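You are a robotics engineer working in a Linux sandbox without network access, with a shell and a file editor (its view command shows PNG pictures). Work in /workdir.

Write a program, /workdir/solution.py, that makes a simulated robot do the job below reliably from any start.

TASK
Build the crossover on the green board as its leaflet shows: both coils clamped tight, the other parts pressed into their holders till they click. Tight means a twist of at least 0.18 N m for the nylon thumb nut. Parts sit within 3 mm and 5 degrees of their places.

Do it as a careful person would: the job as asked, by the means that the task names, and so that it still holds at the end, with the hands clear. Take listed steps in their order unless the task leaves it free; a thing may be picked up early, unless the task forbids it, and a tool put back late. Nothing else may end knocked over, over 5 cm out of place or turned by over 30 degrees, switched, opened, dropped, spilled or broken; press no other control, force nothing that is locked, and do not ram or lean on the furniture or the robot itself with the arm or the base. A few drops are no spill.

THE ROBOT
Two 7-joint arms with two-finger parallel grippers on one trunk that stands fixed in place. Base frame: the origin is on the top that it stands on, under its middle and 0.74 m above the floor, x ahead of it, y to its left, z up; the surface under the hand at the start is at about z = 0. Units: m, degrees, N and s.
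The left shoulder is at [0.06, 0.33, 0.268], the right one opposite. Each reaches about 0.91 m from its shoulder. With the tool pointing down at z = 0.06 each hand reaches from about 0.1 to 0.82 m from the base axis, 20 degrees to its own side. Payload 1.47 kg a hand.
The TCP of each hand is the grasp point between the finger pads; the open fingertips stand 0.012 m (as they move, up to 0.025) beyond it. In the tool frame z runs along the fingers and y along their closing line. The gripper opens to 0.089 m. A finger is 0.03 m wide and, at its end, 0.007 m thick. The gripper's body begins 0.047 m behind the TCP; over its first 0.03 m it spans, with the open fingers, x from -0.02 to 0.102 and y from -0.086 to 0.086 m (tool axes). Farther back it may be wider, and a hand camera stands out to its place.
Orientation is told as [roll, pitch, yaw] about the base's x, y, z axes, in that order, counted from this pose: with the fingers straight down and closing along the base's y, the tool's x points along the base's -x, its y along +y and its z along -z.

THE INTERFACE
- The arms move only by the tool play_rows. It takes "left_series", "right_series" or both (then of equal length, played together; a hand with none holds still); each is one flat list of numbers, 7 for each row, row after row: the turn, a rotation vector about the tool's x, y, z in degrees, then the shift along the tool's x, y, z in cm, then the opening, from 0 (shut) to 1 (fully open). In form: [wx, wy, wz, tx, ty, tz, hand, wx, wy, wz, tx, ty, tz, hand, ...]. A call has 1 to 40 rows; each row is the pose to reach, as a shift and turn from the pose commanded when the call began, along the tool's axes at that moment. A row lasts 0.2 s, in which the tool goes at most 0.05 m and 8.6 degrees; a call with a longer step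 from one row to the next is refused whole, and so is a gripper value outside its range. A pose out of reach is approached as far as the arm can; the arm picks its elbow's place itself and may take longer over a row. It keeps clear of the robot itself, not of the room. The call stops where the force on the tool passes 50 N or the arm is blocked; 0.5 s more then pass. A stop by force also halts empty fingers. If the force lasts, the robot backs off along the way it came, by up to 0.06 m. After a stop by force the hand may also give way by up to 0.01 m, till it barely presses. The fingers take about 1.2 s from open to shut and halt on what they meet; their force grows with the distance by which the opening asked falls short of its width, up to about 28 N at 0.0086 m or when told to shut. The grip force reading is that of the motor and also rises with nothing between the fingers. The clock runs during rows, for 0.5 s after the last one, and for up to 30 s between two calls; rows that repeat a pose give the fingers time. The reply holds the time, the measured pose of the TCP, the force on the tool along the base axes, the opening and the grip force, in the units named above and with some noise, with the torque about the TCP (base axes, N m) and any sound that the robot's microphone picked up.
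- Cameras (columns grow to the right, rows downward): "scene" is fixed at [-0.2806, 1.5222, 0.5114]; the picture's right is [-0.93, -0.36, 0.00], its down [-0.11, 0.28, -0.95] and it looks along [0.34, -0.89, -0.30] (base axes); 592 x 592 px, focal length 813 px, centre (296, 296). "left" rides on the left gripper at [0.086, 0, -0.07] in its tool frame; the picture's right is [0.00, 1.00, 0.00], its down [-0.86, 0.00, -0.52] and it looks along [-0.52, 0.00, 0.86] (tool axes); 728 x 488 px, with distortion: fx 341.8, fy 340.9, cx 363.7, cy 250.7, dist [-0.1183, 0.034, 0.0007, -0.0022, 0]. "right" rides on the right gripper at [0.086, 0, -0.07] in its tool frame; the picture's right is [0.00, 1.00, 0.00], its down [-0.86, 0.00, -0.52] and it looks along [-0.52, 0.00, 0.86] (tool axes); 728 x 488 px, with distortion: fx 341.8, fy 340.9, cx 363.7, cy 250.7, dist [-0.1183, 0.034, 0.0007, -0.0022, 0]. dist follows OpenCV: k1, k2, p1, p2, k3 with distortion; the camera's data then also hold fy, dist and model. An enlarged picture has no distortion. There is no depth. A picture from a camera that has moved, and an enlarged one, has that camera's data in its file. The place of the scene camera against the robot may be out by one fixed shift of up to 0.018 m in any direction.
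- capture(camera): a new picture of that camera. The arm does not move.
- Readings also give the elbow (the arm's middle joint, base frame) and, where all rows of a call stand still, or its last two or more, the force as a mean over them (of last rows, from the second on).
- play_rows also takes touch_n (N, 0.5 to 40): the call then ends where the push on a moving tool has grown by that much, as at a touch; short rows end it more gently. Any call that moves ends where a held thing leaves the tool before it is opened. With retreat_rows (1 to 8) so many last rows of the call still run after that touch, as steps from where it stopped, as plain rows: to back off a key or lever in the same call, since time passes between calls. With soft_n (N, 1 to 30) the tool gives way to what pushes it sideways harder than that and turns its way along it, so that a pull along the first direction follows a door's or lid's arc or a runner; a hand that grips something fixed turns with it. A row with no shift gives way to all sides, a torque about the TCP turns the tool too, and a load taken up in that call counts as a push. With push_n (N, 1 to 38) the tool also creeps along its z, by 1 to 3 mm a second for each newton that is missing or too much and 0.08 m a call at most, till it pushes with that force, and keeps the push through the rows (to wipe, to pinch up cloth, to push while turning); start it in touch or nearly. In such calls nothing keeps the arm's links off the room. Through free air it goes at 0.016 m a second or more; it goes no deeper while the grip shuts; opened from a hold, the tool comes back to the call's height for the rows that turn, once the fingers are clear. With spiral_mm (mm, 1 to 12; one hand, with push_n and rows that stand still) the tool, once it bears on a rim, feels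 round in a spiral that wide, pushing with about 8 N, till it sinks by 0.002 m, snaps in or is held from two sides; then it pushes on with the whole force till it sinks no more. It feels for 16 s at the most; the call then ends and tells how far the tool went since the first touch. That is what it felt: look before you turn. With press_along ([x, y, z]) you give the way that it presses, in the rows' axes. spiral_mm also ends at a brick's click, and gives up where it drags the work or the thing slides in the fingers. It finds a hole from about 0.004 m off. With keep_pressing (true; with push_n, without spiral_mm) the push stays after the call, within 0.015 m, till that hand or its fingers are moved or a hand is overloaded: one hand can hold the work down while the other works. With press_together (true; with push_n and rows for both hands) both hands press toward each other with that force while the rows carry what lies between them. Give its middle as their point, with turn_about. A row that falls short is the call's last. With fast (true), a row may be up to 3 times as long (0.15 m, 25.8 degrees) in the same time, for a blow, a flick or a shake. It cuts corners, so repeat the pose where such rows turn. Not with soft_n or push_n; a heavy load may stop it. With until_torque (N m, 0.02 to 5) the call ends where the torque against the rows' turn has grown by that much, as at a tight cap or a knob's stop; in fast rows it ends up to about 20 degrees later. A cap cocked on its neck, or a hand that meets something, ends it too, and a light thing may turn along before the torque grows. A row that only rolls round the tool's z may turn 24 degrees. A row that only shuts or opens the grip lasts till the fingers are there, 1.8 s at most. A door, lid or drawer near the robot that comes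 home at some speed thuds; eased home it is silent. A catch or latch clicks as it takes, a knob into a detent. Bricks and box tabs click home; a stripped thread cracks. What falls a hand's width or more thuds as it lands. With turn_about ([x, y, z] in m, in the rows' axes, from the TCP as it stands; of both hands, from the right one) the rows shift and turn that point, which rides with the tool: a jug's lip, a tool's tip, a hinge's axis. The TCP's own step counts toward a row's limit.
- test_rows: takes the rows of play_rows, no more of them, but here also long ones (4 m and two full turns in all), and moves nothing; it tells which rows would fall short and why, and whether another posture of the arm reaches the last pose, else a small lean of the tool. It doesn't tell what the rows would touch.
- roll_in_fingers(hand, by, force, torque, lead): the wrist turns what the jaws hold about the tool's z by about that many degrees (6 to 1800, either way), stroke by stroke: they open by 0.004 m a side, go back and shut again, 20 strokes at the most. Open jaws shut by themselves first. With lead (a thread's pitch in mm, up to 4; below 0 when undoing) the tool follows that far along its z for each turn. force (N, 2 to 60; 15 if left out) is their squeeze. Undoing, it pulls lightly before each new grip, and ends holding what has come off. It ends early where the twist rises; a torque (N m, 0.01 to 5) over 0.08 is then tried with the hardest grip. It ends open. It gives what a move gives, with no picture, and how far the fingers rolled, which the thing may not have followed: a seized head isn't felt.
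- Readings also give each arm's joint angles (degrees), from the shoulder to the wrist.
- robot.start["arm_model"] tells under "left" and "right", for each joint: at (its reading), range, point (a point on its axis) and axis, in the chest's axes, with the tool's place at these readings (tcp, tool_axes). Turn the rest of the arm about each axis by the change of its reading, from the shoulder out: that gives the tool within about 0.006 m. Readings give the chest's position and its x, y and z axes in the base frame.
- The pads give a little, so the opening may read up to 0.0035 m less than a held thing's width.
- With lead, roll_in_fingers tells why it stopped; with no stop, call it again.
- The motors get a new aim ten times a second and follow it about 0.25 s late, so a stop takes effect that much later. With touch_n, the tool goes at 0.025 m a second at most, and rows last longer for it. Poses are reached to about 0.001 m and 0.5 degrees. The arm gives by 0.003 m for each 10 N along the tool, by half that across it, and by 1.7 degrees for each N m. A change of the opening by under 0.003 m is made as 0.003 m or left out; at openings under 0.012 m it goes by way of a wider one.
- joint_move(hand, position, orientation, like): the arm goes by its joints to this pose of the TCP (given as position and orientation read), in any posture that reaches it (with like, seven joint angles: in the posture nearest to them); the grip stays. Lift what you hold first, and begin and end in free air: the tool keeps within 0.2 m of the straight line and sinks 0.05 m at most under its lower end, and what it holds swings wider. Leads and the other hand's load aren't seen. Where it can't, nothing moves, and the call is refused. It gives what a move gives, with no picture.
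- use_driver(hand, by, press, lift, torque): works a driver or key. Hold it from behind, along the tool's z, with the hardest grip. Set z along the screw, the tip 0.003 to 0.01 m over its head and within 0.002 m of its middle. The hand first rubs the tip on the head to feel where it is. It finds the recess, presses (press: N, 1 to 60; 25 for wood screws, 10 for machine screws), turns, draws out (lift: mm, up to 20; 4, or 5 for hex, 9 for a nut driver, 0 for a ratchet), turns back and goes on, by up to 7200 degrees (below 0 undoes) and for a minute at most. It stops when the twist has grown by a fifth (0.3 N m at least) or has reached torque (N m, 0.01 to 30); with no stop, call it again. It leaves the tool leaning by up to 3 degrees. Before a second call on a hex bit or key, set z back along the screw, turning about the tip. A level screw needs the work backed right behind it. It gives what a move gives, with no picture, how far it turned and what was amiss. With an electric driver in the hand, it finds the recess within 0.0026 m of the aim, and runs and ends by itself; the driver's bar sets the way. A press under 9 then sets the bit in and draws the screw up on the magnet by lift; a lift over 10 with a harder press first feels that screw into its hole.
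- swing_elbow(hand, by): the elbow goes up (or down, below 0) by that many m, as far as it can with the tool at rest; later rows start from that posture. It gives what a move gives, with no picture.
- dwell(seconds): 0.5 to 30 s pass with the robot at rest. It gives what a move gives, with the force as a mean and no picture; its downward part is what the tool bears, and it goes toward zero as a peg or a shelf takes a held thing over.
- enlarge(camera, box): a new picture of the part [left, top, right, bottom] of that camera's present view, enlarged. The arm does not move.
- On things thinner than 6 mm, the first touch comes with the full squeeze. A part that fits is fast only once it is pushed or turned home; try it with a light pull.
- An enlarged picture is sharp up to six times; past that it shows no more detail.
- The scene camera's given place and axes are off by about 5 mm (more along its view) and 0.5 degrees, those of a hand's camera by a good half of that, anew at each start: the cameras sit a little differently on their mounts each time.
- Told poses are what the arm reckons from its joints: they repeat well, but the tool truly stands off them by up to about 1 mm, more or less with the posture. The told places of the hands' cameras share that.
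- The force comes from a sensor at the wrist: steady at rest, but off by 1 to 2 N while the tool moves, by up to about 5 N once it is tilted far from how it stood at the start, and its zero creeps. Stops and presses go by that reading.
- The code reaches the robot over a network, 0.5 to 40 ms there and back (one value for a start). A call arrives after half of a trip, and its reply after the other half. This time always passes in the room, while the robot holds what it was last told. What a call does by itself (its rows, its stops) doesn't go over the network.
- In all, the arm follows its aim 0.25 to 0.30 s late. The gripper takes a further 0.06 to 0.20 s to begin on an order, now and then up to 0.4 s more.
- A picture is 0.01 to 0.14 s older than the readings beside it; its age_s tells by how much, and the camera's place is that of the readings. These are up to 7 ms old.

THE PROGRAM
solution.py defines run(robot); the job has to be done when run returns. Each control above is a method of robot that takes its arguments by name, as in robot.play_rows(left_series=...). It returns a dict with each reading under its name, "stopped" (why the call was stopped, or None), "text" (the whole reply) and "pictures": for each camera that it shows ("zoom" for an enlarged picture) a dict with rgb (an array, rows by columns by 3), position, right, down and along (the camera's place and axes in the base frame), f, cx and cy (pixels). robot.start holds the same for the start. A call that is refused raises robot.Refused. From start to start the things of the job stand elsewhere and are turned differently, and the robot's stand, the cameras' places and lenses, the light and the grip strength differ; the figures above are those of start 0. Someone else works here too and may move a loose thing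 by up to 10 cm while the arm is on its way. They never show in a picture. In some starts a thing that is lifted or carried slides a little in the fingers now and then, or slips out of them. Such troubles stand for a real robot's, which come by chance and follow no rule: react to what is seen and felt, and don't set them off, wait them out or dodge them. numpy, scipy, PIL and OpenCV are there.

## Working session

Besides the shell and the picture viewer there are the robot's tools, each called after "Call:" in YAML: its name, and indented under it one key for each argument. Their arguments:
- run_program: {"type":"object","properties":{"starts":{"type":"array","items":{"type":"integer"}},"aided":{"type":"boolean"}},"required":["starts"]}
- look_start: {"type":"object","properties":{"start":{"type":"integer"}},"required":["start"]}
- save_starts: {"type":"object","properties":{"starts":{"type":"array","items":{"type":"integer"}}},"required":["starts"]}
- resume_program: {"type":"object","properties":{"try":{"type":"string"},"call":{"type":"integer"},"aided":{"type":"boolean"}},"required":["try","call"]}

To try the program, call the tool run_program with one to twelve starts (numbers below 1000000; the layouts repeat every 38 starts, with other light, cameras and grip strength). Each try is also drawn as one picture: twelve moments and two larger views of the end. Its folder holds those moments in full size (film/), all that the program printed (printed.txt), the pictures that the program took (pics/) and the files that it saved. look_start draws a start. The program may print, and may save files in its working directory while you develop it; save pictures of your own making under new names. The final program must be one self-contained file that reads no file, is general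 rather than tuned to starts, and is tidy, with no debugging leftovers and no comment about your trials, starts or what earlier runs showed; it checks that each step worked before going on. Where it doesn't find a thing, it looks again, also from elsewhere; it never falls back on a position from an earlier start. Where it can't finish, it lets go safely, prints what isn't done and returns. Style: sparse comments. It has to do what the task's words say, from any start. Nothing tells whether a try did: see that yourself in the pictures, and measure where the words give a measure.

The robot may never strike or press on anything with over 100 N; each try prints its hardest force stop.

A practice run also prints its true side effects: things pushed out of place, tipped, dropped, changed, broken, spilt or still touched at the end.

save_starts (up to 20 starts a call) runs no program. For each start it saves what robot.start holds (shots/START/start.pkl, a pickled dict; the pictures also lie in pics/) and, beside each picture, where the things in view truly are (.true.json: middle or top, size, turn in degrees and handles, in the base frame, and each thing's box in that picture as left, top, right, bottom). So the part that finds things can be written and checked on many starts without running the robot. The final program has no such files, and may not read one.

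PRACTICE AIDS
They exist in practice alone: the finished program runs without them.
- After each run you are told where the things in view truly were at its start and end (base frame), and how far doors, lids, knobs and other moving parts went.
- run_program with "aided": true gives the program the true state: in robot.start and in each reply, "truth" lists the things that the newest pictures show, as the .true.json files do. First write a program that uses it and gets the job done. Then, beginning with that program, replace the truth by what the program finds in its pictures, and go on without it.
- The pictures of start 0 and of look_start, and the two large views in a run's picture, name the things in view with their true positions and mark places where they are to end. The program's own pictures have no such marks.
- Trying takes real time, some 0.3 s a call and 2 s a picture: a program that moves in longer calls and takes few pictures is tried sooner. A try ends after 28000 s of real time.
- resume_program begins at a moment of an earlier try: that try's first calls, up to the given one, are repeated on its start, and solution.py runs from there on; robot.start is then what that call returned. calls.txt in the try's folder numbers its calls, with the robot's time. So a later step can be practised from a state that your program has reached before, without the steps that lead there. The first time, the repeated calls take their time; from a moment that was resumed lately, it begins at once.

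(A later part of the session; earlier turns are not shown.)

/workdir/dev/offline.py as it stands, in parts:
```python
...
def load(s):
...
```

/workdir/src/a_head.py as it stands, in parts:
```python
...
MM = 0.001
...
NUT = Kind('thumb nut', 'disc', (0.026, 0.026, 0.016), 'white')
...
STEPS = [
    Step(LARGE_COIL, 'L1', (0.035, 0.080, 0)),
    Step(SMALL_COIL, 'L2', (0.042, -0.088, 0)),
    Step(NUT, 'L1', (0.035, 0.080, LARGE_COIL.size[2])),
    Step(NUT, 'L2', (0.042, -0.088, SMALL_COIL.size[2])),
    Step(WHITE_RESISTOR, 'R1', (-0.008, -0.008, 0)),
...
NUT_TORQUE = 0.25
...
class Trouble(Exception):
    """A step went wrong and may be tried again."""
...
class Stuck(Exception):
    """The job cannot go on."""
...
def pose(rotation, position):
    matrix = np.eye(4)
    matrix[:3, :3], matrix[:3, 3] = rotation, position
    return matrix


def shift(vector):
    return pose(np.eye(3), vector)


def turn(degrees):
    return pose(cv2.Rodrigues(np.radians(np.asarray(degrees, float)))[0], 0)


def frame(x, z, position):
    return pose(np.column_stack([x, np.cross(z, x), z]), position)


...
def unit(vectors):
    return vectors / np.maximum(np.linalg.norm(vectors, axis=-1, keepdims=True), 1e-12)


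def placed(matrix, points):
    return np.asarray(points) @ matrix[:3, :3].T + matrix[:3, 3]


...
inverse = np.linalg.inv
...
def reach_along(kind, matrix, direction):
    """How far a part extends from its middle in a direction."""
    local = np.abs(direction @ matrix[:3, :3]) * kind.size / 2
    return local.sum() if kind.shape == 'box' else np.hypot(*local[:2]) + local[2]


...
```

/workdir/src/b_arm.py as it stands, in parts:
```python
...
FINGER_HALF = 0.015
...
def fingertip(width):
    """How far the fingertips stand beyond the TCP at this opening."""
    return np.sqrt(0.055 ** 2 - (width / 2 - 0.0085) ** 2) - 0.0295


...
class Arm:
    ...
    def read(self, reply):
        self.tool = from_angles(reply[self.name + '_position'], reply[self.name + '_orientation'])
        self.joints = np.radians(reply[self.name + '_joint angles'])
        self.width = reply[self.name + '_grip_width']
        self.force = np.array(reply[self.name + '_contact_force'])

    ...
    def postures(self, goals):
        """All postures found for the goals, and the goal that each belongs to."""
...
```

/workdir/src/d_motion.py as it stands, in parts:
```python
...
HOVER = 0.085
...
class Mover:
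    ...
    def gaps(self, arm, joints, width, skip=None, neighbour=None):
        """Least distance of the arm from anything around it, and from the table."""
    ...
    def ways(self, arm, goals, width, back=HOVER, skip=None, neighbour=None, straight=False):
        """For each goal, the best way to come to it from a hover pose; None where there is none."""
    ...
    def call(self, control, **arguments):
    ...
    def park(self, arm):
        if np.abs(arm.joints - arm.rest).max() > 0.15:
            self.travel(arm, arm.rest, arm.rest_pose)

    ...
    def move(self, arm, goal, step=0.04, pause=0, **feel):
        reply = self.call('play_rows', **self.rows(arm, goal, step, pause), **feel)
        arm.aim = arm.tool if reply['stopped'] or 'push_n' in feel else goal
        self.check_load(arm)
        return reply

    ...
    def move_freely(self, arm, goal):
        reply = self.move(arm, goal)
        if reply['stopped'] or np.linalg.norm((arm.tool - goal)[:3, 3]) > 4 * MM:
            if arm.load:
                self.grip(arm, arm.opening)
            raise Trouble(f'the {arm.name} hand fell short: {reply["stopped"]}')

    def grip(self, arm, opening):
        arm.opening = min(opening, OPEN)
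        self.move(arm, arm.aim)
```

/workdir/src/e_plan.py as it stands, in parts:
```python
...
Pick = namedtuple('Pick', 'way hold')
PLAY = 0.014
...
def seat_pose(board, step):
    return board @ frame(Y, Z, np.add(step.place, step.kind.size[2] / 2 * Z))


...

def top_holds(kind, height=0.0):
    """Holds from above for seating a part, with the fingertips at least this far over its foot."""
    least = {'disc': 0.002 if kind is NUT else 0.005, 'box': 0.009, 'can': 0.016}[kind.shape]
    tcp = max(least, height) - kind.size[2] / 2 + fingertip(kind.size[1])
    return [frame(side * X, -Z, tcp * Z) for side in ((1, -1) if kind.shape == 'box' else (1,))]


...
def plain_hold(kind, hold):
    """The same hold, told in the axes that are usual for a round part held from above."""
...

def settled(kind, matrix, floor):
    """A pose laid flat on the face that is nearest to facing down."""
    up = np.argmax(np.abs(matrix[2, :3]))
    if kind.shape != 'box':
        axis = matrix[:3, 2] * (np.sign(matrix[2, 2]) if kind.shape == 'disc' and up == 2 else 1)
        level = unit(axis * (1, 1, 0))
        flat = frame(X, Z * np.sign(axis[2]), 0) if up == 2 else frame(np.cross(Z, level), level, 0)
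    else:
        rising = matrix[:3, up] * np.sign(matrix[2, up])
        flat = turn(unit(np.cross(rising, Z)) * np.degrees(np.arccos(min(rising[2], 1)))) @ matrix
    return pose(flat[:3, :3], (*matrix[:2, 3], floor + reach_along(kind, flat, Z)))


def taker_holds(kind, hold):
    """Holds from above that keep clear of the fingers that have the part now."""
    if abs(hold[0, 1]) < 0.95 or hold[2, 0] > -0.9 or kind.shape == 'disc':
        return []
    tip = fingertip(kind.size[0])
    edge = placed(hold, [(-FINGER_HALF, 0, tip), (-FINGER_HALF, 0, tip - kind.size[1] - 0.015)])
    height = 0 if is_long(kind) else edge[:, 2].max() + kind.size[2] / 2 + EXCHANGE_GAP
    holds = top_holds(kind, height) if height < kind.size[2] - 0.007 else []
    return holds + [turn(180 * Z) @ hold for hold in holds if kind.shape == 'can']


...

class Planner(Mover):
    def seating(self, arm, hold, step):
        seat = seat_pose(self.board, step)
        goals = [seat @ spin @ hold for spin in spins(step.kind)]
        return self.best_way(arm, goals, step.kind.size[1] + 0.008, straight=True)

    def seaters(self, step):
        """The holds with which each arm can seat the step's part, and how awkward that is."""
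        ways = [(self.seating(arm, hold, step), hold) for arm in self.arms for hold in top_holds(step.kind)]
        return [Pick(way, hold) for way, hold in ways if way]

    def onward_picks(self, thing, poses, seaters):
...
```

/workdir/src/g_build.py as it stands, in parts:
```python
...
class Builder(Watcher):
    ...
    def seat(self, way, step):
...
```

```bash
cd /workdir && cat src/g_build.py dev/aided.py dev/log.py dev/truth.py build.py dev/offline.py dev/lib.py lg.sh probe.sh vd.py
```

```text
# ---------------------------------------------------------------- doing the job

class Builder(Watcher):
    def holder(self):
        return next((arm for arm in self.arms if arm.load), None)

    def fit(self, step):
        """Brings a part to its place, one move at a time from however things stand."""
        self.barred, misses = [], 0
        for _ in range(MOVES_PER_STEP):
            try:
                arm, seaters = self.holder(), self.seaters(step)
                if not seaters:
                    raise Stuck(f'neither hand reaches {step.label}')
                if not arm:
                    self.pick(step, seaters)
                    misses = 0
                    continue
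                way = self.seating(arm, arm.hold, step) if misses < 2 and held_from_above(step.kind, arm.hold) else None
                holds = [hold for hold in taker_holds(step.kind, arm.hold) if misses < 2
                         and self.seating(self.other(arm), hold, step)]
                if way:
                    return self.seat(way, step)
                if holds:
                    self.hand_over(arm, holds, step)
                else:
                    self.lay_down(arm, seaters)
            except Trouble as trouble:
                print(f'{step.label}: {trouble}')
                misses += 1
        raise Stuck(f'the {step.kind.name} could not be brought to {step.label}')

    def choose(self, step, seaters):
        things = self.candidates(step.kind)
        picks = [(self.onward_picks(thing, [thing.pose], seaters)[0], thing) for thing in things]
        picks = [pair for pair in picks if pair[0]]
        if picks:
            return min(picks, key=lambda pair: pair[0].way.cost)
        for thing in things:
            pick = self.relay_pick(thing, seaters)
            if pick:
                return pick, thing
        for thing in things:
            thing.lost = True
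        raise Trouble(f'no way to take hold of the {step.kind.name}')

    def pick(self, step, seaters):
        for _ in range(8):
            (way, hold), thing = self.choose(step, seaters)
            arm, width = way.arm, grip_width(step.kind, hold)
            self.hover(way)
            self.grip(arm, width + PLAY)
            self.sight(arm, thing)
            goal = self.regrasp(thing, way.goal, hold)
            if goal is not None:
                if self.can_descend(arm, goal, thing):
                    break
                self.barred.append((arm, goal))
        else:
            raise Trouble(f'the {step.kind.name} is not where it can be taken')
        above = shift((way.hover - way.goal)[:3, 3]) @ goal
        self.move_freely(arm, above)
        self.move(arm, goal, step=0.005, touch_n=5)
        if np.linalg.norm((arm.tool - goal)[:3, 3]) > 3 * MM:
            self.barred.append((arm, goal))
            self.move_freely(arm, above)
            raise Trouble('the hand met something on its way down')
        landing = (inverse(goal) @ arm.tool)[:3, 3] * (1, 0, 1)
        self.grip(arm, 0)
        if abs(arm.width - width) > 4 * MM:
            self.grip(arm, max(arm.width, width) + PLAY)
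            self.move_freely(arm, above)
            raise Trouble(f'the fingers did not close on the {step.kind.name}')
        arm.load, arm.hold = thing, plain_hold(step.kind, hold @ shift(landing))
        self.move_freely(arm, above)

    def lay_down(self, arm, seaters):
        thing = arm.load
        self.inspect(arm)
        way = self.laying(arm, thing, arm.hold, seaters) or self.laying(arm, thing, arm.hold, None)
        if not way:
            raise Stuck(f'there is no room to lay the {thing.kind.name} down')
        self.hover(way)
        self.move_freely(arm, shift(0.03 * Z) @ way.goal)
        self.move(arm, shift(-0.01 * Z) @ way.goal, step=0.003, touch_n=3)
        self.release(arm, PLAY)
        thing.pose = settled(thing.kind, thing.pose, 0)
        self.move_freely(arm, way.hover)

    def release(self, arm, play):
        thing, arm.load = arm.load, None
        thing.pose = arm.tool @ inverse(arm.hold)
        self.grip(arm, arm.width + play)

    def hand_over(self, giver, holds, step):
        thing, taker = giver.load, self.other(giver)
        offer, (way, hold) = self.exchange(giver, holds)
        self.hover(offer)
        self.grip(taker, thing.kind.size[1] + PLAY)
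        self.hover(way)
        part = self.inspect_offer(giver, taker)
        holds = [fresh for fresh in taker_holds(thing.kind, giver.hold) if fresh[0, 0] == hold[0, 0]]
        if not holds:
            raise Trouble(f'the {thing.kind.name} has slid in the fingers')
        goal = part @ holds[0]
        above = goal @ shift(-np.linalg.norm((way.hover - way.goal)[:3, 3]) * Z)
        self.move_freely(taker, above)
        self.move(taker, goal, step=0.005, touch_n=4)
        hold = holds[0] @ shift((inverse(goal) @ taker.tool)[:3, 3] * (1, 0, 1))
        if hold[2, 3] - holds[0][2, 3] < 3 * MM:
            self.grip(taker, 0)
        self.check_load(giver)
        if abs(taker.width - thing.kind.size[1]) > 4 * MM:
            self.grip(taker, max(taker.width, thing.kind.size[1]) + PLAY)
            self.move_freely(taker, above)
            raise Trouble(f'the {taker.name} hand did not get hold of the {thing.kind.name}')
        self.release(giver, PLAY)
        taker.load, taker.hold = thing, hold
        self.move_freely(giver, giver.aim @ shift(-0.06 * Z))

    def seat(self, way, step):
        arm, thing, kind = way.arm, way.arm.load, step.kind
        self.hover(way)
        self.inspect(arm, over_board=True)
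        if not held_from_above(kind, arm.hold):
            raise Trouble(f'the {kind.name} has slid in the fingers')
        goals = [seat_pose(self.board, step) @ spin @ arm.hold for spin in spins(kind)]
        goal = max(goals, key=lambda goal: goal[:3, 0] @ arm.tool[:3, 0])
        above = shift(HOVER * Z) @ goal
        entry = RIM_HEIGHT.get(kind.shape, STUD_OVER_COIL + kind.size[2] * (kind is not NUT))
        self.move_freely(arm, shift((entry + 0.012) * Z) @ goal)
        self.move(arm, shift(-3 * MM * Z) @ goal, step=0.002, touch_n=4)
        settle = self.screw_down if kind is NUT else self.slip_on if kind.shape == 'disc' else self.press_in
        try:
            settle(arm, goal, entry)
        except Trouble:
            self.move(arm, above)
            raise
        if arm.load:
            self.release(arm, 0.008)
        thing.pose, thing.seated = seat_pose(self.board, step), True
        self.move(arm, shift((above[2, 3] - arm.aim[2, 3]) * Z) @ arm.aim)

    def feel_in(self, arm, goal, entry):
        if height_over(arm, goal) > entry - MM:
            self.press(arm, 9, pause=2, spiral_mm=4)

    def slip_on(self, arm, goal, entry):
        self.feel_in(arm, goal, entry)
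        if height_over(arm, goal) > 1.5 * MM:
            self.move(arm, shift(-(height_over(arm, goal) + 3 * MM) * Z) @ arm.aim, step=0.003, touch_n=9)
        if height_over(arm, goal) > 2.5 * MM:
            raise Trouble('the coil does not go over its stud')

    def screw_down(self, arm, goal, entry):
        self.feel_in(arm, goal, entry)
        if height_over(arm, goal) > entry - MM:
            raise Trouble('the nut does not find its stud')
        arm.load = None
        for by in (1800, 720, 720, 720):
            reply = self.call('roll_in_fingers', hand=arm.name, by=by, force=15, torque=NUT_TORQUE, lead=1.0)
            arm.aim, arm.opening = arm.tool, arm.width
            if 'torque asked' in (reply['stopped'] or ''):
                return
        raise Trouble('the nut does not get tight')

    def press_in(self, arm, goal, entry):
        for force in (10, 20, 30):
            reply = self.press(arm, force)
            if 'snap' in reply['text']:
                return
            if force == 10 and height_over(arm, goal) > entry - MM:
                if 'snap' in self.press(arm, 20, pause=2, spiral_mm=4)['text']:
                    return
        raise Trouble('the part does not click home')


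def height_over(arm, goal):
    return arm.tool[2, 3] - goal[2, 3]


def run(robot):
    builder, left = Builder(robot), list(STEPS)
    try:
        builder.survey()
        while left:
            builder.fit(left[0])
            left.pop(0)
    except (Stuck, Trouble) as why:
        print(f'Stopped: {why}. Not done:', ', '.join(f'{step.kind.name} at {step.label}' for step in left))
    for arm in builder.arms:
        builder.park(arm)

class Watcher(Planner):
    def pic(self, arm, tag, box=None, **more):
        return keep(self, arm, self.robot.enlarge(camera=arm.name, box=box) if box else self.robot.capture(camera=arm.name), tag, **more)

    def bare_table(self):
        return np.array([(x, y, 0) for x in np.arange(.12, .5, .02) for y in np.arange(-.33, .4, .02) + self.board[1, 3]])

    def survey(self):
        pickle.dump({k: v for k, v in self.robot.start.items() if k != 'pictures'}, open('start.pkl', 'wb'))
        seen = []
        for arm in self.arms:
            self.move(arm, shift((0.36 - arm.tool[2, 3]) * Z) @ arm.aim)
        for arm in self.arms:
            s = arm.side
            for x, y, yaw in ((.3, .2, 0), (.28, .3, -90), (.44, .25, 180), (.22, .1, 180), (.44, .58, 180), (.2, .6, 180), (.28, .45, 90)):
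                way = self.best_way(arm, [downward((x, y * s, .36), (yaw + d) * s) for d in ((0, 15, -15) if yaw == 0 else (0,))], OPEN, 0)
                if not way: print('no view', arm.name, x, y, yaw); continue
                self.hover(way)
                for t in self.pic(arm, 'survey'):
                    if not any(o['name'] == t['name'] and np.allclose(o['centre'], t['centre'], atol=.005) for o in seen): seen.append(t)
        self.floor = 0; json.dump(seen, open('seen.json', 'w'))
        for t in seen:
            if kind_of(t): self.things.append(Thing(kind_of(t), pose_of(t)))
            if t['name'] == 'crossover board': self.board = shift((*t['centre'][:2], BOARD_TOP))
            if t['name'] == 'crossover leaflet': self.scenery += leaflet_solids(leaflet_of(t))
            elif t['name'] != 'crossover board' and not kind_of(t): self.scenery.append(block(shift(t['centre']) @ turn(t['yaw'] * Z), t['size']))
        for arm in self.arms[::-1]:
            to = unit((arm.base - self.board[:3, 3]) * (1, 1, 0))
            for yaw in (90, 180, -90):
                for d in (0, .04, .08, .12, .16, -.04, -.08):
                    way = self.best_way(arm, [downward(self.board[:3, 3] + to * d + .16 * Z, yaw)], OPEN, 0)
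                    if way and way.cost < 1.6: break
                if not way: print('no board view', arm.name, yaw); continue
                self.hover(way); self.pic(arm, 'board')

    def true_one(self, tr, thing, where):
        others = [t for t in self.things if t is not thing and t.kind is thing.kind]
        c = [t for t in tr if kind_of(t) is thing.kind and all(np.linalg.norm(o.pose[:3, 3] - t['centre']) > .008 for o in others)]
        return min(c, key=lambda t: np.linalg.norm(where - t['centre']), default=None)

    def candidates(self, kind):
        for thing in self.things:
            if thing.lost and thing.kind is kind:
                for k, p in enumerate([thing.pose[:3, 3], (.3, .2), (.3, -.2), (.3, .5), (.3, -.5), (.2, 0)]):
                    ways = [self.best_way(arm, [downward((*p[:2], .3), y) for y in range(0, 360, 45)], OPEN, 0) for arm in self.arms]
                    way = min(filter(None, ways), key=lambda w: w.cost, default=None)
                    if not way: continue
                    self.hover(way); self.grip(way.arm, OPEN)
                    t = self.true_one(self.pic(way.arm, 'search', kind=kind.name), thing, thing.pose[:3, 3])
                    if t: say('   FOUND', t, 'lost at', thing.pose[:3, 3] * 1000); thing.pose, thing.lost = pose_of(t), False; break
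                else: raise Stuck('lost')
        return [t for t in self.things if t.kind is kind and not t.seated]

    def sight(self, arm, thing):
        t = self.true_one(self.pic(arm, 'sight', kind=thing.kind.name, guess=thing.pose), thing, thing.pose[:3, 3])
        self.pic(arm, 'sightzoom', [274, 160, 454, 340], kind=thing.kind.name, guess=thing.pose)
        if not t: thing.lost = True; raise Trouble('not seen')
        if np.linalg.norm(thing.pose[:3, 3] - t['centre']) > .004: say('   MOVED', thing.pose[:3, 3] * 1000, t)
        thing.pose = pose_of(t)

    def held(self, arm, tr):
        P = arm.tool @ inverse(arm.hold); t = self.true_one(tr, arm.load, P[:3, 3])
        if not t: say('   not seen in hand'); return
        d = (t['centre'] - P[:3, 3]) @ arm.tool[:3, :3]
        say('   inhand', arm.load.kind.name, d * 1000, 'tilt', t['tilt'], 'exp %.0f' % np.degrees(np.arccos(np.clip(P[2, 2], -1, 1))), 'SLID' if np.linalg.norm(d) > .0025 else '')
        if np.linalg.norm(d) > .0015: arm.hold = arm.hold @ shift(-d * (1, 0, 1))

    def inspect(self, arm, over_board=False):
        m = dict(kind=arm.load.kind.name, guess=arm.tool @ inverse(arm.hold), board=self.board)
        tr = self.pic(arm, 'seat' if over_board else 'held', **m)
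        if over_board: self.pic(arm, 'seatzoom', [244, 190, 484, 430], **m)
        self.held(arm, tr)

    def inspect_offer(self, giver, taker):
        m = dict(kind=giver.load.kind.name, guess=giver.tool @ inverse(giver.hold))
        self.pic(giver, 'giver', **m)
        self.held(giver, self.pic(taker, 'taker', **m))
        return giver.tool @ inverse(giver.hold)


import pickle, json, time, os
LOG = open('log.txt', 'w', buffering=1)
def say(*a): print(*a, file=LOG)
np.set_printoptions(precision=1, suppress=True, linewidth=200)
_call = Mover.call
def logged_call(self, control, **k):
    r = _call(self, control, **k)
    if control in ('capture', 'enlarge'): return r
    h = k.get('hand') or ('left' if 'left_series' in k else 'right'); a = self.arms[h == 'right']
    ex = [l for l in r['text'].split('\n') if not l.startswith(('t:', 'left_', 'right_', 'chest', 'left joints allow', 'right joints allow', 'stops so far'))]
    say('%6.1f' % r['t'], control[:5], h[0], {x: v for x, v in k.items() if x in ('touch_n', 'push_n', 'spiral_mm', 'by', 'soft_n')} or '', a.tool[:3, 3] * 1000, 'F', a.force, 'w%.1f' % (a.width * 1000), 'g%.0f' % r[h + '_grip_force'], np.degrees(a.joints).round().astype(int).tolist() if control[0] == 'j' else '', ' | '.join(ex)[:260])
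    return r
Mover.call = logged_call
NPIC = [0]
def keep(self, arm, r, tag, **more):
    os.makedirs('data', exist_ok=True); tr = r.get('truth')
    if isinstance(tr, dict): tr = tr['things']
    pickle.dump(dict(pic=list(r['pictures'].values())[0], arm=arm.name, tool=arm.tool, tag=tag, joints=[a.joints for a in self.arms], widths=[a.width for a in self.arms], tools=[a.tool for a in self.arms], holds=[a.hold if a.load else None for a in self.arms], truth=tr, **more), open('data/%03d_%s.pkl' % (NPIC[0], tag), 'wb'))
    say('   pic', NPIC[0], tag); NPIC[0] += 1
    return tr


def kind_of(t):
    for k in {s.kind for s in STEPS}:
        if np.allclose(k.size, t['size'], atol=1e-4) and t['name'].split()[-1] in ('coil', 'nut', 'resistor', 'plug', 'capacitor'):
            return k


def pose_of(t):
    P = shift(t['centre']) @ turn(t['yaw'] * Z)
    if kind_of(t).shape == 'disc' and not 20 < t['tilt'] < 160:
        return P
    return P @ turn(t['tilt'] * X)


def leaflet_of(t):
    return shift((*t['centre'][:2], 0)) @ turn((t['yaw'] + 90) * Z) @ shift(-0.0965 * X)

import sys
mode=sys.argv[1]
S=lambda *f:''.join(open('/workdir/'+x).read() for x in f)
if mode=='aided':
    s=S('src/a_head.py','src/b_arm.py','src/d_motion.py','src/e_plan.py','dev/truth.py','dev/log.py','dev/aided.py','src/g_build.py')
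open('/workdir/solution.py','w').write(s)
compile(s,'solution.py','exec')
# offline planner check on all layouts (kinematics only)
import sys,pickle,time,json,types
sys.path.insert(0,'/workdir')
src=''.join(open('/workdir/src/'+f).read() for f in('a_head.py','b_arm.py','d_motion.py','e_plan.py'))
exec(src)
exec(open('/workdir/dev/truth.py').read())
np.set_printoptions(precision=3,suppress=True,linewidth=150)
class P(Planner):
    def bare_table(s):
        g=np.array([(x,y,0) for x in np.arange(.12,.5,.02) for y in np.arange(-.33,.4,.02)+s.board[1,3]]);return g
def load(s):
    st=pickle.load(open(f'/workdir/shots/{s}/start.pkl','rb'));c=P(types.SimpleNamespace(start=st));c.floor=0
    th=json.load(open(f'/workdir/dev/layouts/{s}.json'))
    for t in th:
        k=kind_of(t)
        if k: c.things.append(Thing(k,pose_of(t)))
        if t['name']=='crossover board': c.board=shift((*t['centre'][:2],BOARD_TOP))
        if t['name']=='crossover leaflet': c.scenery=leaflet_solids(leaflet_of(t))
    for a in c.arms:a.joints=a.rest
    return c
def rt(c,a,q):
    for k in range(3):
        try: return c.route(a,q,k>0)
        except NoWay:
            if k==2: raise
def go(c,way):
    o=c.other(way.arm);n=0
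    if not o.load and abs(o.joints-o.rest).max()>.15: n+=len(c.route(o,o.rest,False));o.joints=o.rest
    r=rt(c,way.arm,way.joints);way.arm.joints=way.joints;return '+'*(len(r)-1)+('F' if abs(way.joints[4])>2.1 else '')
if __name__=='__main__':
  for s in map(int,sys.argv[1:]):
    c=load(s);out=[];t0=time.process_time()
    if c.board is None: print(s,'no board');continue
    for step in STEPS:
        S=c.seaters(step);o=step.label+':'
        ts=[t for t in c.things if t.kind is step.kind and not t.seated]
        if not ts: out.append(o+'missing');continue
        if not S: out.append(o+'NOSEAT');continue
        try:
          for it in range(3):
            ps=[(c.onward_picks(t,[t.pose],S)[0],t) for t in ts];ps=[p for p in ps if p[0]]
            pick,t=min(ps,key=lambda p:p[0].way.cost) if ps else (c.relay_pick(ts[0],S),ts[0])
            if not pick: o+='NOPICK%s'%t.pose[:2,3];break
            a=pick.way.arm;o+=a.name[0]+go(c,pick.way);a.load,a.hold=t,pick.hold
            if not ps:
                w=c.laying(a,t,a.hold,S);o+='~%d'%np.degrees(np.arccos(-pick.way.goal[2,2]-1e-9))+go(c,w);t.pose=w.goal@inverse(a.hold);a.load=None;continue
            if a.hold[2,2]>-.9:
                b=c.other(a);H=[h for h in taker_holds(t.kind,a.hold) if c.seating(b,h,step)]
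                off,tk=c.exchange(a,H);o+='x'*(1+[p[2] for p in EXCHANGE_PLACES].index(round((off.goal@inverse(a.hold))[2,3],2)))+go(c,off)+go(c,tk.way);b.load,b.hold=t,tk.hold;a.load=None
                b.joints=b.follow(tk.way.goal[None],b.joints[None])[0][0];a.joints=a.follow((off.goal@shift(-.06*Z))[None],a.joints[None])[0][0];a=b
            o+='s'+go(c,c.seating(a,a.hold,step));a.load=None;t.seated=True;t.pose=seat_pose(c.board,step);break
        except Trouble as e:
            o+='!'+str(e)
            for a in c.arms:a.load=None;a.joints=a.rest
        out.append(o)
    print(s,'%.0fs'%(time.process_time()-t0),' '.join(out),flush=True)
# offline access to the program's sources
import os;os.environ['OMP_NUM_THREADS']='1';os.environ['OPENBLAS_NUM_THREADS']='1'
import sys,pickle,time,json,types,glob
sys.path.insert(0,'/workdir')
for _f in ('src/a_head.py','src/b_arm.py','src/c_vision.py','src/d_motion.py','src/e_plan.py','dev/truth.py'):
    if os.path.exists('/workdir/'+_f): exec(compile(open('/workdir/'+_f).read(),'/workdir/'+_f,'exec'))
from vl import show
np.set_printoptions(precision=3,suppress=True,linewidth=170)
def ld(f): return pickle.load(open(f,'rb'))
def proj(p,T,P):
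    q=placed(inverse(T),P); x=q[...,0]/q[...,2]; y=q[...,1]/q[...,2]
    if 'dist' in p:
        k1,k2,p1,p2,k3=p['dist']; r=x*x+y*y; s=1+r*(k1+r*(k2+r*k3))
        x,y=x*s+2*p1*x*y+p2*(r+2*x*x),y*s+p1*(r+2*y*y)+2*p2*x*y
    return np.stack([p['f']*x+p['cx'],p.get('fy',p['f'])*y+p['cy']],-1),q[...,2]
def wire(S):
    h=S.half
    if S.round:
        a=np.linspace(0,2*np.pi,25);L=[np.c_[h[0]*np.cos(a),h[0]*np.sin(a),a*0+z] for z in(-h[2],h[2])]
        L+=[np.linspace((h[0]*c,h[0]*s,-h[2]),(h[0]*c,h[0]*s,h[2]),12) for c,s in((1,0),(0,1),(-1,0),(0,-1))]
    else:
        L=[]
        for ax in range(3):
            for s,t in product((1,-1),(1,-1)):
                a=np.roll([1,s,t],ax)*h;b=np.roll([-1,s,t],ax)*h;L.append(np.linspace(a,b,10))
    return [placed(S.pose,l) for l in L]
def draw(im,p,T,lines,col=(255,0,0)):
    for l in lines:
        uv,z=proj(p,T,l);ok=(z>.03)&(abs(uv-364).max(1)<700)
        for a,b,o in zip(uv,uv[1:],ok&np.roll(ok,-1)):
            if o: cv2.line(im,tuple((a*16).astype(int)),tuple((b*16).astype(int)),col,1,cv2.LINE_AA,4)
def ortho(p,T,c,half,z,res):
    xs=c[0]+np.arange(half[0],-half[0],-res); ys=c[1]+np.arange(half[1],-half[1],-res)
    A,B=np.meshgrid(xs,ys,indexing='ij'); uv,d=proj(p,T,np.stack([A,B,A*0+z],-1)); uv[d<.02]=-9
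    return cv2.remap(p['rgb'],*uv.astype(np.float32).transpose(2,0,1),cv2.INTER_LINEAR)
#!/bin/bash
# lg.sh run from to
grep -v "   pic " runs/$1/log.txt | sed 's/: the force on the tool changed.*/ T/;s/  */ /g' | awk -v a=$2 -v b=${3:-99999} '{if($1+0>0)t=$1} t>=a && t<=b' | cut -c1-${W:-200}
#!/bin/bash
# probe.sh file : builds solution.py = sources + probe file (defines run)
cat src/a_head.py src/b_arm.py src/d_motion.py src/e_plan.py dev/truth.py dev/log.py > solution.py
python3 - <<F >> solution.py
import pickle
s=pickle.load(open('/workdir/${2:-runs/014_start1}/start.pkl','rb'))
print('MODEL=',{k:s[k] for k in ('arm_model','chest position')})
F
cat $1 >> solution.py
import sys,pickle,glob
from vl import show
d=sys.argv[1];cols=int(sys.argv[2]);fs=[f for a in sys.argv[3:] for f in sorted(glob.glob(f'{d}/data/*{a}*.pkl'))]
show([pickle.load(open(f,'rb'))['pic']['rgb'] for f in fs],cols=cols,names=[f.split('/')[-1][:-4] for f in fs],maxw=2000)
```

```bash
cd /workdir && cat vl.py && ls runs/014_start1/data | tr '\n' ' ' && ls runs && python3 vd.py runs/014_start1 3 survey && cat dev/layouts/0.json | head -c 1500
```

```text
import sys,pickle,cv2,numpy as np
def show(ims,out='view/a.jpg',cols=3,names=None,maxw=1800):
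    H=max(i.shape[0] for i in ims);W=max(i.shape[1] for i in ims)
    L=[]
    for k,i in enumerate(ims):
        c=np.zeros((H,W,3),np.uint8);c[:i.shape[0],:i.shape[1]]=i[:,:,::-1] if i.ndim==3 else i[:,:,None]
        cv2.putText(c,str(names[k] if names else k),(4,16),0,.55,(0,0,255),2)
        L.append(c)
    cols=min(cols,len(L))
    while len(L)%cols: L.append(L[0]*0)
    m=np.vstack([np.hstack(L[i:i+cols]) for i in range(0,len(L),cols)])
    if m.shape[1]>maxw: m=cv2.resize(m,None,fx=maxw/m.shape[1],fy=maxw/m.shape[1],interpolation=cv2.INTER_AREA)
    cv2.imwrite(out,m)
if __name__=='__main__':
    L=pickle.load(open(sys.argv[1]+'/log.pkl','rb')); idx=[int(x) for x in sys.argv[3:]] or range(len(L))
    show([L[i]['rgb'] for i in idx],cols=int(sys.argv[2]),names=list(idx))
000_survey.pkl 001_survey.pkl 002_survey.pkl 003_survey.pkl 004_survey.pkl 005_survey.pkl 006_survey.pkl 007_survey.pkl 008_survey.pkl 009_survey.pkl 010_survey.pkl 011_survey.pkl 012_survey.pkl 013_survey.pkl 014_board.pkl 015_board.pkl 016_board.pkl 017_board.pkl 018_board.pkl 019_board.pkl 020_sight.pkl 021_sightzoom.pkl 022_sight.pkl 023_sightzoom.pkl 024_sight.pkl 025_sightzoom.pkl 026_seat.pkl 027_seatzoom.pkl 028_sight.pkl 029_sightzoom.pkl 030_seat.pkl 031_seatzoom.pkl 032_sight.pkl 033_sightzoom.pkl 034_seat.pkl 035_seatzoom.pkl 036_sight.pkl 037_sightzoom.pkl 038_sight.pkl 039_sightzoom.pkl 040_sight.pkl 041_sightzoom.pkl 042_sight.pkl 043_sightzoom.pkl 044_sight.pkl 045_sightzoom.pkl 046_sight.pkl 047_sightzoom.pkl 048_sight.pkl 049_sightzoom.pkl 050_sight.pkl 051_sightzoom.pkl 052_sight.pkl 053_sightzoom.pkl 054_sight.pkl 055_sightzoom.pkl 056_sight.pkl 057_sightzoom.pkl 058_seat.pkl 059_seatzoom.pkl 060_sight.pkl 061_sightzoom.pkl 062_sight.pkl 063_sightzoom.pkl 064_seat.pkl 065_seatzoom.pkl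 066_sight.pkl 067_sightzoom.pkl 068_giver.pkl 069_taker.pkl 070_seat.pkl 071_seatzoom.pkl 072_sight.pkl 073_sightzoom.pkl 074_giver.pkl 075_taker.pkl 076_seat.pkl 077_seatzoom.pkl 078_sight.pkl 079_sightzoom.pkl 080_giver.pkl 081_taker.pkl 082_seat.pkl 083_seatzoom.pkl 084_sight.pkl 085_sightzoom.pkl 086_sight.pkl 087_sightzoom.pkl 088_held.pkl 089_held.pkl 090_held.pkl 091_held.pkl 092_held.pkl 093_held.pkl 094_held.pkl 095_held.pkl 096_held.pkl 097_held.pkl 098_held.pkl 099_held.pkl 100_held.pkl 101_held.pkl 102_held.pkl 103_held.pkl 104_held.pkl 105_held.pkl 106_held.pkl 107_held.pkl 108_held.pkl 109_held.pkl 002_start1
004_start1
005_start1
006_start1
007_start1
008_start1
009_start1
010_start1
010_start2
010_start5
011_start1
012_start38
012_start39
012_start40
012_start41
012_start42
012_start43
012_start44
012_start45
012_start46
012_start47
012_start48
012_start49
013_start1
014_start1
015_start1
016_start1
017_start1
018_start1
019_start1
019_start2
[{"name": "large coil", "centre": [0.378, 0.571, 0.014], "size": [0.058, 0.058, 0.028], "yaw": -75.0, "tilt": 0, "foot_top_z": [0.0, 0.028], "box": [102, 365, 142, 398]}, {"name": "small coil", "centre": [0.304, 0.025, 0.01], "size": [0.044, 0.044, 0.02], "yaw": 157.0, "tilt": 0, "foot_top_z": [0.0, 0.02], "box": [289, 284, 311, 296]}, {"name": "nylon thumb nut", "centre": [0.383, 0.209, 0.008], "size": [0.026, 0.026, 0.016], "yaw": -150.0, "tilt": 0, "foot_top_z": [0.0, 0.016], "box": [219, 308, 233, 320]}, {"name": "nylon thumb nut", "centre": [0.093, 0.57, 0.008], "size": [0.026, 0.026, 0.016], "yaw": 161.0, "tilt": 0, "foot_top_z": [0.0, 0.016], "box": [288, 406, 307, 424]}, {"name": "ceramic resistor", "centre": [0.194, 0.613, 0.007], "size": [0.06, 0.014, 0.019], "yaw": -113.0, "tilt": 90, "foot_top_z": [0.0,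 0.014], "box": [197, 404, 239, 430]}, {"name": "ceramic resistor", "centre": [0.242, -0.095, 0.006], "size": [0.046, 0.012, 0.018], "yaw": -6.0, "tilt": 90, "foot_top_z": [0.0, 0.012], "box": [335, 277, 343, 285]}, {"name": "terminal plug", "centre": [0.447, -0.103, 0.007], "size": [0.026, 0.014, 0.022], "yaw": 143.0, "tilt": 90, "foot_top_z": [0.0, 0.014], "box": [255, 266, 269, 275]}, {"name": "terminal plug", "centre": [0.321, 0.453, 0.007], "size": [0.026, 0.014, 0.022], "yaw": -58.0, "tilt": 90, "foot_top_z": [0.0, 0.014], "box": [186, 356, 201, 371]}, {"name": "film capacitor", "centre": [-0.039, 0.103, 0.011], "size": [0.042, 0.022, 0.032], "yaw": 139.0, "ti
```

View /workdir/view/a.jpg

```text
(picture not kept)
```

```bash
cd /workdir && python3 - <<'E'
import re
p='src/g_build.py'; s=open(p).read()
s=s.replace("""        landing = (inverse(goal) @ arm.tool)[:3, 3] * (1, 0, 1)
        self.grip(arm, 0)
        if abs(arm.width - width) > 4 * MM:
            self.grip(arm, max(arm.width, width) + PLAY)
            self.move_freely(arm, above)
            raise Trouble(f'the fingers did not close on the {step.kind.name}')
        arm.load, arm.hold = thing, plain_hold(step.kind, hold @ shift(landing))
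        self.move_freely(arm, above)
""","""        tool = goal @ shift((inverse(goal) @ arm.tool)[:3, 3] * (1, 0, 1))
        self.grip(arm, 0)
        part = squared(step.kind, goal @ inverse(hold), tool[:3, 1], arm.width)
        if part is None:
            self.grip(arm, max(arm.width, width) + PLAY)
            self.move_freely(arm, above)
            raise Trouble(f'the fingers did not close on the {step.kind.name}')
        arm.load, arm.hold = thing, plain_hold(step.kind, inverse(part) @ tool)
        self.move_freely(arm, above)
""")
s=s.replace("above = shift(HOVER * Z) @ goal","above = shift((way.hover - way.goal)[:3, 3]) @ goal")
s=s.replace("""        except Trouble:
            self.move(arm, above)
            raise""","""        except Trouble:
            self.move(arm, above)
            raise""")
s=s.replace("""        arm.load = None
        for by in (1800, 720, 720, 720):
            reply = self.call('roll_in_fingers', hand=arm.name, by=by, force=15, torque=NUT_TORQUE, lead=1.0)
            arm.aim, arm.opening = arm.tool, arm.width
            if 'torque asked' in (reply['stopped'] or ''):
                return
        raise Trouble('the nut does not get tight')
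""","""        nut, arm.load = arm.load, None
        for _ in range(5):
            reply = self.call('roll_in_fingers', hand=arm.name, by=1800, force=15, torque=NUT_TORQUE, lead=1.0)
            arm.aim, arm.opening = arm.tool, arm.width
            if 'torque asked' in (reply['stopped'] or ''):
                return
            if 'nothing' in (reply['stopped'] or ''):
                break
        self.grip(arm, NUT.size[0] + PLAY)
        nut.pose, nut.lost = arm.tool @ inverse(arm.hold), True
        raise Trouble('the nut does not get tight')
""")
s=s.replace("""    for arm in builder.arms:
        builder.park(arm)
""","""    for arm in builder.arms:
        try:
            builder.park(arm)
        except Trouble as why:
            print(why)
""")
open(p,'w').write(s)
p='src/e_plan.py'; s=open(p).read()
s=s.replace('''def settled(kind''','''def squared(kind, matrix, closing, width):
    """A part's pose once the fingers have shut on it to this width; None if the width does not fit it."""
    if abs(2 * reach_along(kind, matrix, closing) - width - MM) < 3.5 * MM:
        return matrix
    for axis in np.argsort(-np.abs(closing @ matrix[:3, :3]))[:2]:
        along = matrix[:3, axis] * np.sign(closing @ matrix[:3, axis])
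        if abs(kind.size[axis] - width - MM) < 3.5 * MM and along @ closing > 0.5:
            return pose((onto(along, closing) @ matrix)[:3, :3], matrix[:3, 3])
    return None


def settled(kind''')
s=s.replace("flat = turn(unit(np.cross(rising, Z)) * np.degrees(np.arccos(min(rising[2], 1)))) @ matrix","flat = onto(rising, Z) @ matrix")
open(p,'w').write(s)
p='src/a_head.py'; s=open(p).read()
s=s.replace('''def placed(matrix''','''def onto(direction, other):
    return turn(unit(np.cross(direction, other)) * np.degrees(np.arccos(np.clip(direction @ other, -1, 1))))


def placed(matrix''')
open(p,'w').write(s)
E
cat > /tmp/t.py <<'E'
import sys; sys.argv=['x']
exec(open('/workdir/dev/offline.py').read().split("if __name__")[0])
c=load(0); step=STEPS[6]; seat=seat_pose(c.board,step); print(seat[:3,3], c.arms[0].base)
for arm in c.arms:
  for hold in top_holds(step.kind):
    for tilt in (0,5,10,14,-5,-10,-14):
      g=seat@hold@shift((0,0,.02))@turn(tilt*Y)@shift((0,0,-.02))
      j,i=arm.postures(g[None])
      if len(j):
        gap,h=c.gaps(arm,j,.022)
        print(arm.name,hold[0,0],tilt,len(j),np.degrees(j[gap.argmax()]).round(),gap.max().round(4), c.ways(arm,[g],.022,straight=True)[0] is not None)
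E
OMP_NUM_THREADS=1 python3 /tmp/t.py
```

```text
[0.186 0.308 0.032] [0.06 0.33 0.  ]
left 1.0 0 4 [ 44. -19. -25. 168. 164. -30. -57.] -0.0041 False
left 1.0 5 4 [ 24. -14.   0. 166. 171. -30. -58.] -0.0015 False
left 1.0 10 5 [  6. -11.  25. 164. 172. -31. -52.] 0.0019 True
left 1.0 14 4 [103. -13. -55. 166. 147. -38. -10.] 0.002 True
left 1.0 -5 4 [  -6.  -16.    0.  168. -170.  -29. -105.] -0.0057 False
left 1.0 -10 3 [ -20.  -14.    0.  168. -161.  -31. -127.] -0.0064 False
left 1.0 -14 4 [ 43. -23. -55. 167. 170. -30. -90.] -0.0063 False
left -1.0 0 3 [ 44. -19. -25. 168. 164. -30. 123.] -0.0041 False
left -1.0 5 4 [  -6.  -16.    0.  168. -170.  -29.   75.] -0.0057 False
left -1.0 10 4 [ -20.  -14.    0.  168. -161.  -31.   53.] -0.0064 False
left -1.0 14 5 [ 43. -23. -55. 167. 170. -30.  90.] -0.0063 False
left -1.0 -5 3 [ 24. -14.   0. 166. 171. -30. 122.] -0.0015 False
left -1.0 -10 4 [  6. -11.  25. 164. 172. -31. 128.] 0.0019 True
left -1.0 -14 4 [103. -13. -55. 166. 147. -38. 170.] 0.002 True
right 1.0 0 5 [ 45.  61.  55.  75. -51.  69.  13.] -0.0626 False
right 1.0 5 5 [ 41.  59.  55.  83. -52.  60.  15.] -0.0674 False
right 1.0 10 5 [ 37.  56.  55.  90. -54.  52.  18.] -0.0663 False
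right 1.0 14 5 [ 35.  55.  55.  95. -57.  46.  20.] -0.0612 False
right 1.0 -5 5 [ 50.  65.  55.  66. -50.  77.  11.] -0.0528 False
right 1.0 -10 5 [ 56.  70.  55.  53. -51.  87.   8.] -0.0515 False
right 1.0 -14 5 [ 64.  75.  55.  37. -52.  96.   4.] -0.0539 False
right -1.0 0 4 [  45.   61.   55.   75.  -51.   69. -167.] -0.0625 False
right -1.0 5 4 [  50.   65.   55.   66.  -50.   77. -169.] -0.0528 False
right -1.0 10 4 [  56.   70.   55.   53.  -51.   87. -172.] -0.0515 False
right -1.0 14 3 [ 80.  66.   0.  40.  -2.  87. 170.] -0.068 False
right -1.0 -5 4 [  41.   59.   55.   83.  -52.   60. -165.] -0.0674 False
right -1.0 -10 4 [  37.   56.   55.   90.  -54.   52. -162.] -0.0662 False
right -1.0 -14 4 [  35.   55.   55.   95.  -57.   46. -160.] -0.0611 False
```

```bash
cd /workdir && python3 - <<'E'
p='src/e_plan.py'; s=open(p).read()
s=s.replace('''def top_holds(kind, height=0.0):
    """Holds from above for seating a part, with the fingertips at least this far over its foot."""
    least = {'disc': 0.002 if kind is NUT else 0.005, 'box': 0.009, 'can': 0.016}[kind.shape]
    tcp = max(least, height) - kind.size[2] / 2 + fingertip(kind.size[1])
    return [frame(side * X, -Z, tcp * Z) for side in ((1, -1) if kind.shape == 'box' else (1,))]
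''','''def top_holds(kind, lean, height=0.0):
    """Holds from above for seating a part, with the fingertips at least this far over its foot."""
    least = {'disc': 0.002 if kind is NUT else 0.005, 'box': 0.009, 'can': 0.016}[kind.shape]
    tips = max(least, height) - kind.size[2] / 2 + FINGER_HALF * np.sin(np.radians(lean))
    return [frame(side * X, -Z, tips * Z) @ turn(angle * Y) @ shift(-fingertip(kind.size[1]) * Z)
            for side in ((1, -1) if kind.shape == 'box' else (1,)) for angle in {lean, -lean}]
''')
s=s.replace('''def taker_holds(kind, hold):''','''def taker_holds(kind, hold, lean):''')
s=s.replace("holds = top_holds(kind, height) if","holds = top_holds(kind, lean, height) if")
s=s.replace('''        ways = [(self.seating(arm, hold, step), hold) for arm in self.arms for hold in top_holds(step.kind)]
        return [Pick(way, hold) for way, hold in ways if way]
''','''        for self.lean in (0, 13):
            ways = [(self.seating(arm, hold, step), hold) for arm in self.arms for hold in top_holds(step.kind, self.lean)]
            seaters = [Pick(way, hold) for way, hold in ways if way]
            if seaters:
                return seaters
        raise Stuck(f'neither hand reaches {step.label}')
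''')
s=s.replace("class Planner(Mover):\n","class Planner(Mover):\n    lean = 0\n\n")
open(p,'w').write(s)
p='src/g_build.py'; s=open(p).read()
s=s.replace("""                if not seaters:
                    raise Stuck(f'neither hand reaches {step.label}')
""","")
s=s.replace("taker_holds(step.kind, arm.hold) if","taker_holds(step.kind, arm.hold, self.lean) if")
s=s.replace("taker_holds(thing.kind, giver.hold) if fresh[0, 0] == hold[0, 0]]","taker_holds(thing.kind, giver.hold, self.lean) if np.allclose(fresh[:3, :3], hold[:3, :3])]")
open(p,'w').write(s)
p='dev/offline.py'; s=open(p).read()
s=s.replace("taker_holds(t.kind,a.hold)","taker_holds(t.kind,a.hold,c.lean)")
open(p,'w').write(s)
E
OMP_NUM_THREADS=1 python3 dev/offline.py 0; python3 build.py aided
```

```text
0 19s L1:ls L2:ls L1:ls L2:ls R1:l~0+rxs R2:rxs+F IN:rxs+F OUT:l+x+s C3:l+~0+rxs+F C4:r+xs C1:l~15+rxs C2:l~0+rxs
```

Call:
run_program:
  starts: [1]
  aided: true

```text
start 1: the program ran to its end; ended at 951 s after 449 calls; force stops 0; side effects: none; picture: runs/020_start1/film.png
truly, at the start (base frame, m): large coil middle [0.412, 0.196, 0.014], turned 63.0 degrees; small coil middle [0.344, -0.303, 0.01], turned 62.0 degrees; nylon thumb nut middle [0.331, -0.232, 0.008], turned 147.0 degrees; nylon thumb nut middle [0.226, 0.364, 0.008], turned -178.0 degrees; ceramic resistor middle [0.429, 0.269, 0.007], turned -169.0 degrees; ceramic resistor middle [0.4, -0.224, 0.006], turned 98.0 degrees; terminal plug middle [0.081, -0.203, 0.007], turned -161.0 degrees; terminal plug middle [0.282, 0.272, 0.007], turned 172.0 degrees; film capacitor middle [0.478, -0.236, 0.011], turned 93.0 degrees; film capacitor middle [0.137, -0.124, 0.008], turned -15.0 degrees;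 round capacitor middle [0.215, -0.24, 0.015], turned -35.0 degrees; round capacitor middle [0.193, 0.223, 0.011], turned 7.0 degrees; crossover board middle [0.3, -0.03, 0.035], turned -90.0 degrees; crossover leaflet middle [0.601, 0.062, 0.133], turned -98.0 degrees; felt pad middle [0.385, -0.44, 0.01], turned 90.0 degrees
truly, at the end (base frame, m): large coil middle [0.335, 0.05, 0.035], turned -20.0 degrees; small coil middle [0.341, -0.118, 0.031], turned 70.0 degrees; nylon thumb nut middle [0.335, 0.05, 0.057], turned 115.0 degrees; nylon thumb nut middle [0.342, -0.118, 0.049], turned 108.0 degrees; ceramic resistor middle [0.292, -0.038, 0.031], turned 90.0 degrees; ceramic resistor middle [0.248, -0.038, 0.03], turned 90.0 degrees; terminal plug middle [0.244, -0.118, 0.032], turned 90.0 degrees; terminal plug middle [0.236, 0.058, 0.032], turned 90.0 degrees; film capacitor middle [0.274, 0.048, 0.037], turned 90.0 degrees; film capacitor middle [0.288, -0.116, 0.034], turned 90.0 degrees; round capacitor middle [0.34, 0.22, 0.023], turned -9.0 degrees; round capacitor middle [0.193, 0.223, 0.011], turned 7.0 degrees; window brace middle [0.239, -0.485, 0.047], turned -90.0 degrees; window brace middle [0.291, -0.485, 0.047], turned -90.0 degrees; brace rack middle [0.265, -0.485, 0.014], turned -90.0 degrees; felt pad middle [0.38, -0.535, 0.01], turned 90.0 degrees
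C1: the part does not click home
C1: the part does not click home
C1: no way to take hold of the blue capacitor
C1: no way to take hold of the blue capacitor
C1: no way to take hold of the blue capacitor
C1: no way to take hold of the blue capacitor
C1: no way to take hold of the blue capacitor
C1: no way to take hold of the blue capacitor
C1: no way to take hold of the blue capacitor
C1: no way to take hold of the blue capacitor
C1: no way to take hold of the blue capacitor
C1: no way to take hold of the blue capacitor
C1: no way to take hold of the blue capacitor
C1: no way to take hold of the blue capacitor
C1: no way to take hold of the blue capacitor
C1: no way to take hold of the blue capacitor
C1: no way to take hold of the blue capacitor
C1: no way to take hold of the blue capacitor
C1: no way to take hold of the blue capacitor
Stopped: the blue capacitor could not be brought to C1. Not done: blue capacitor at C1, black capacitor at C2
```

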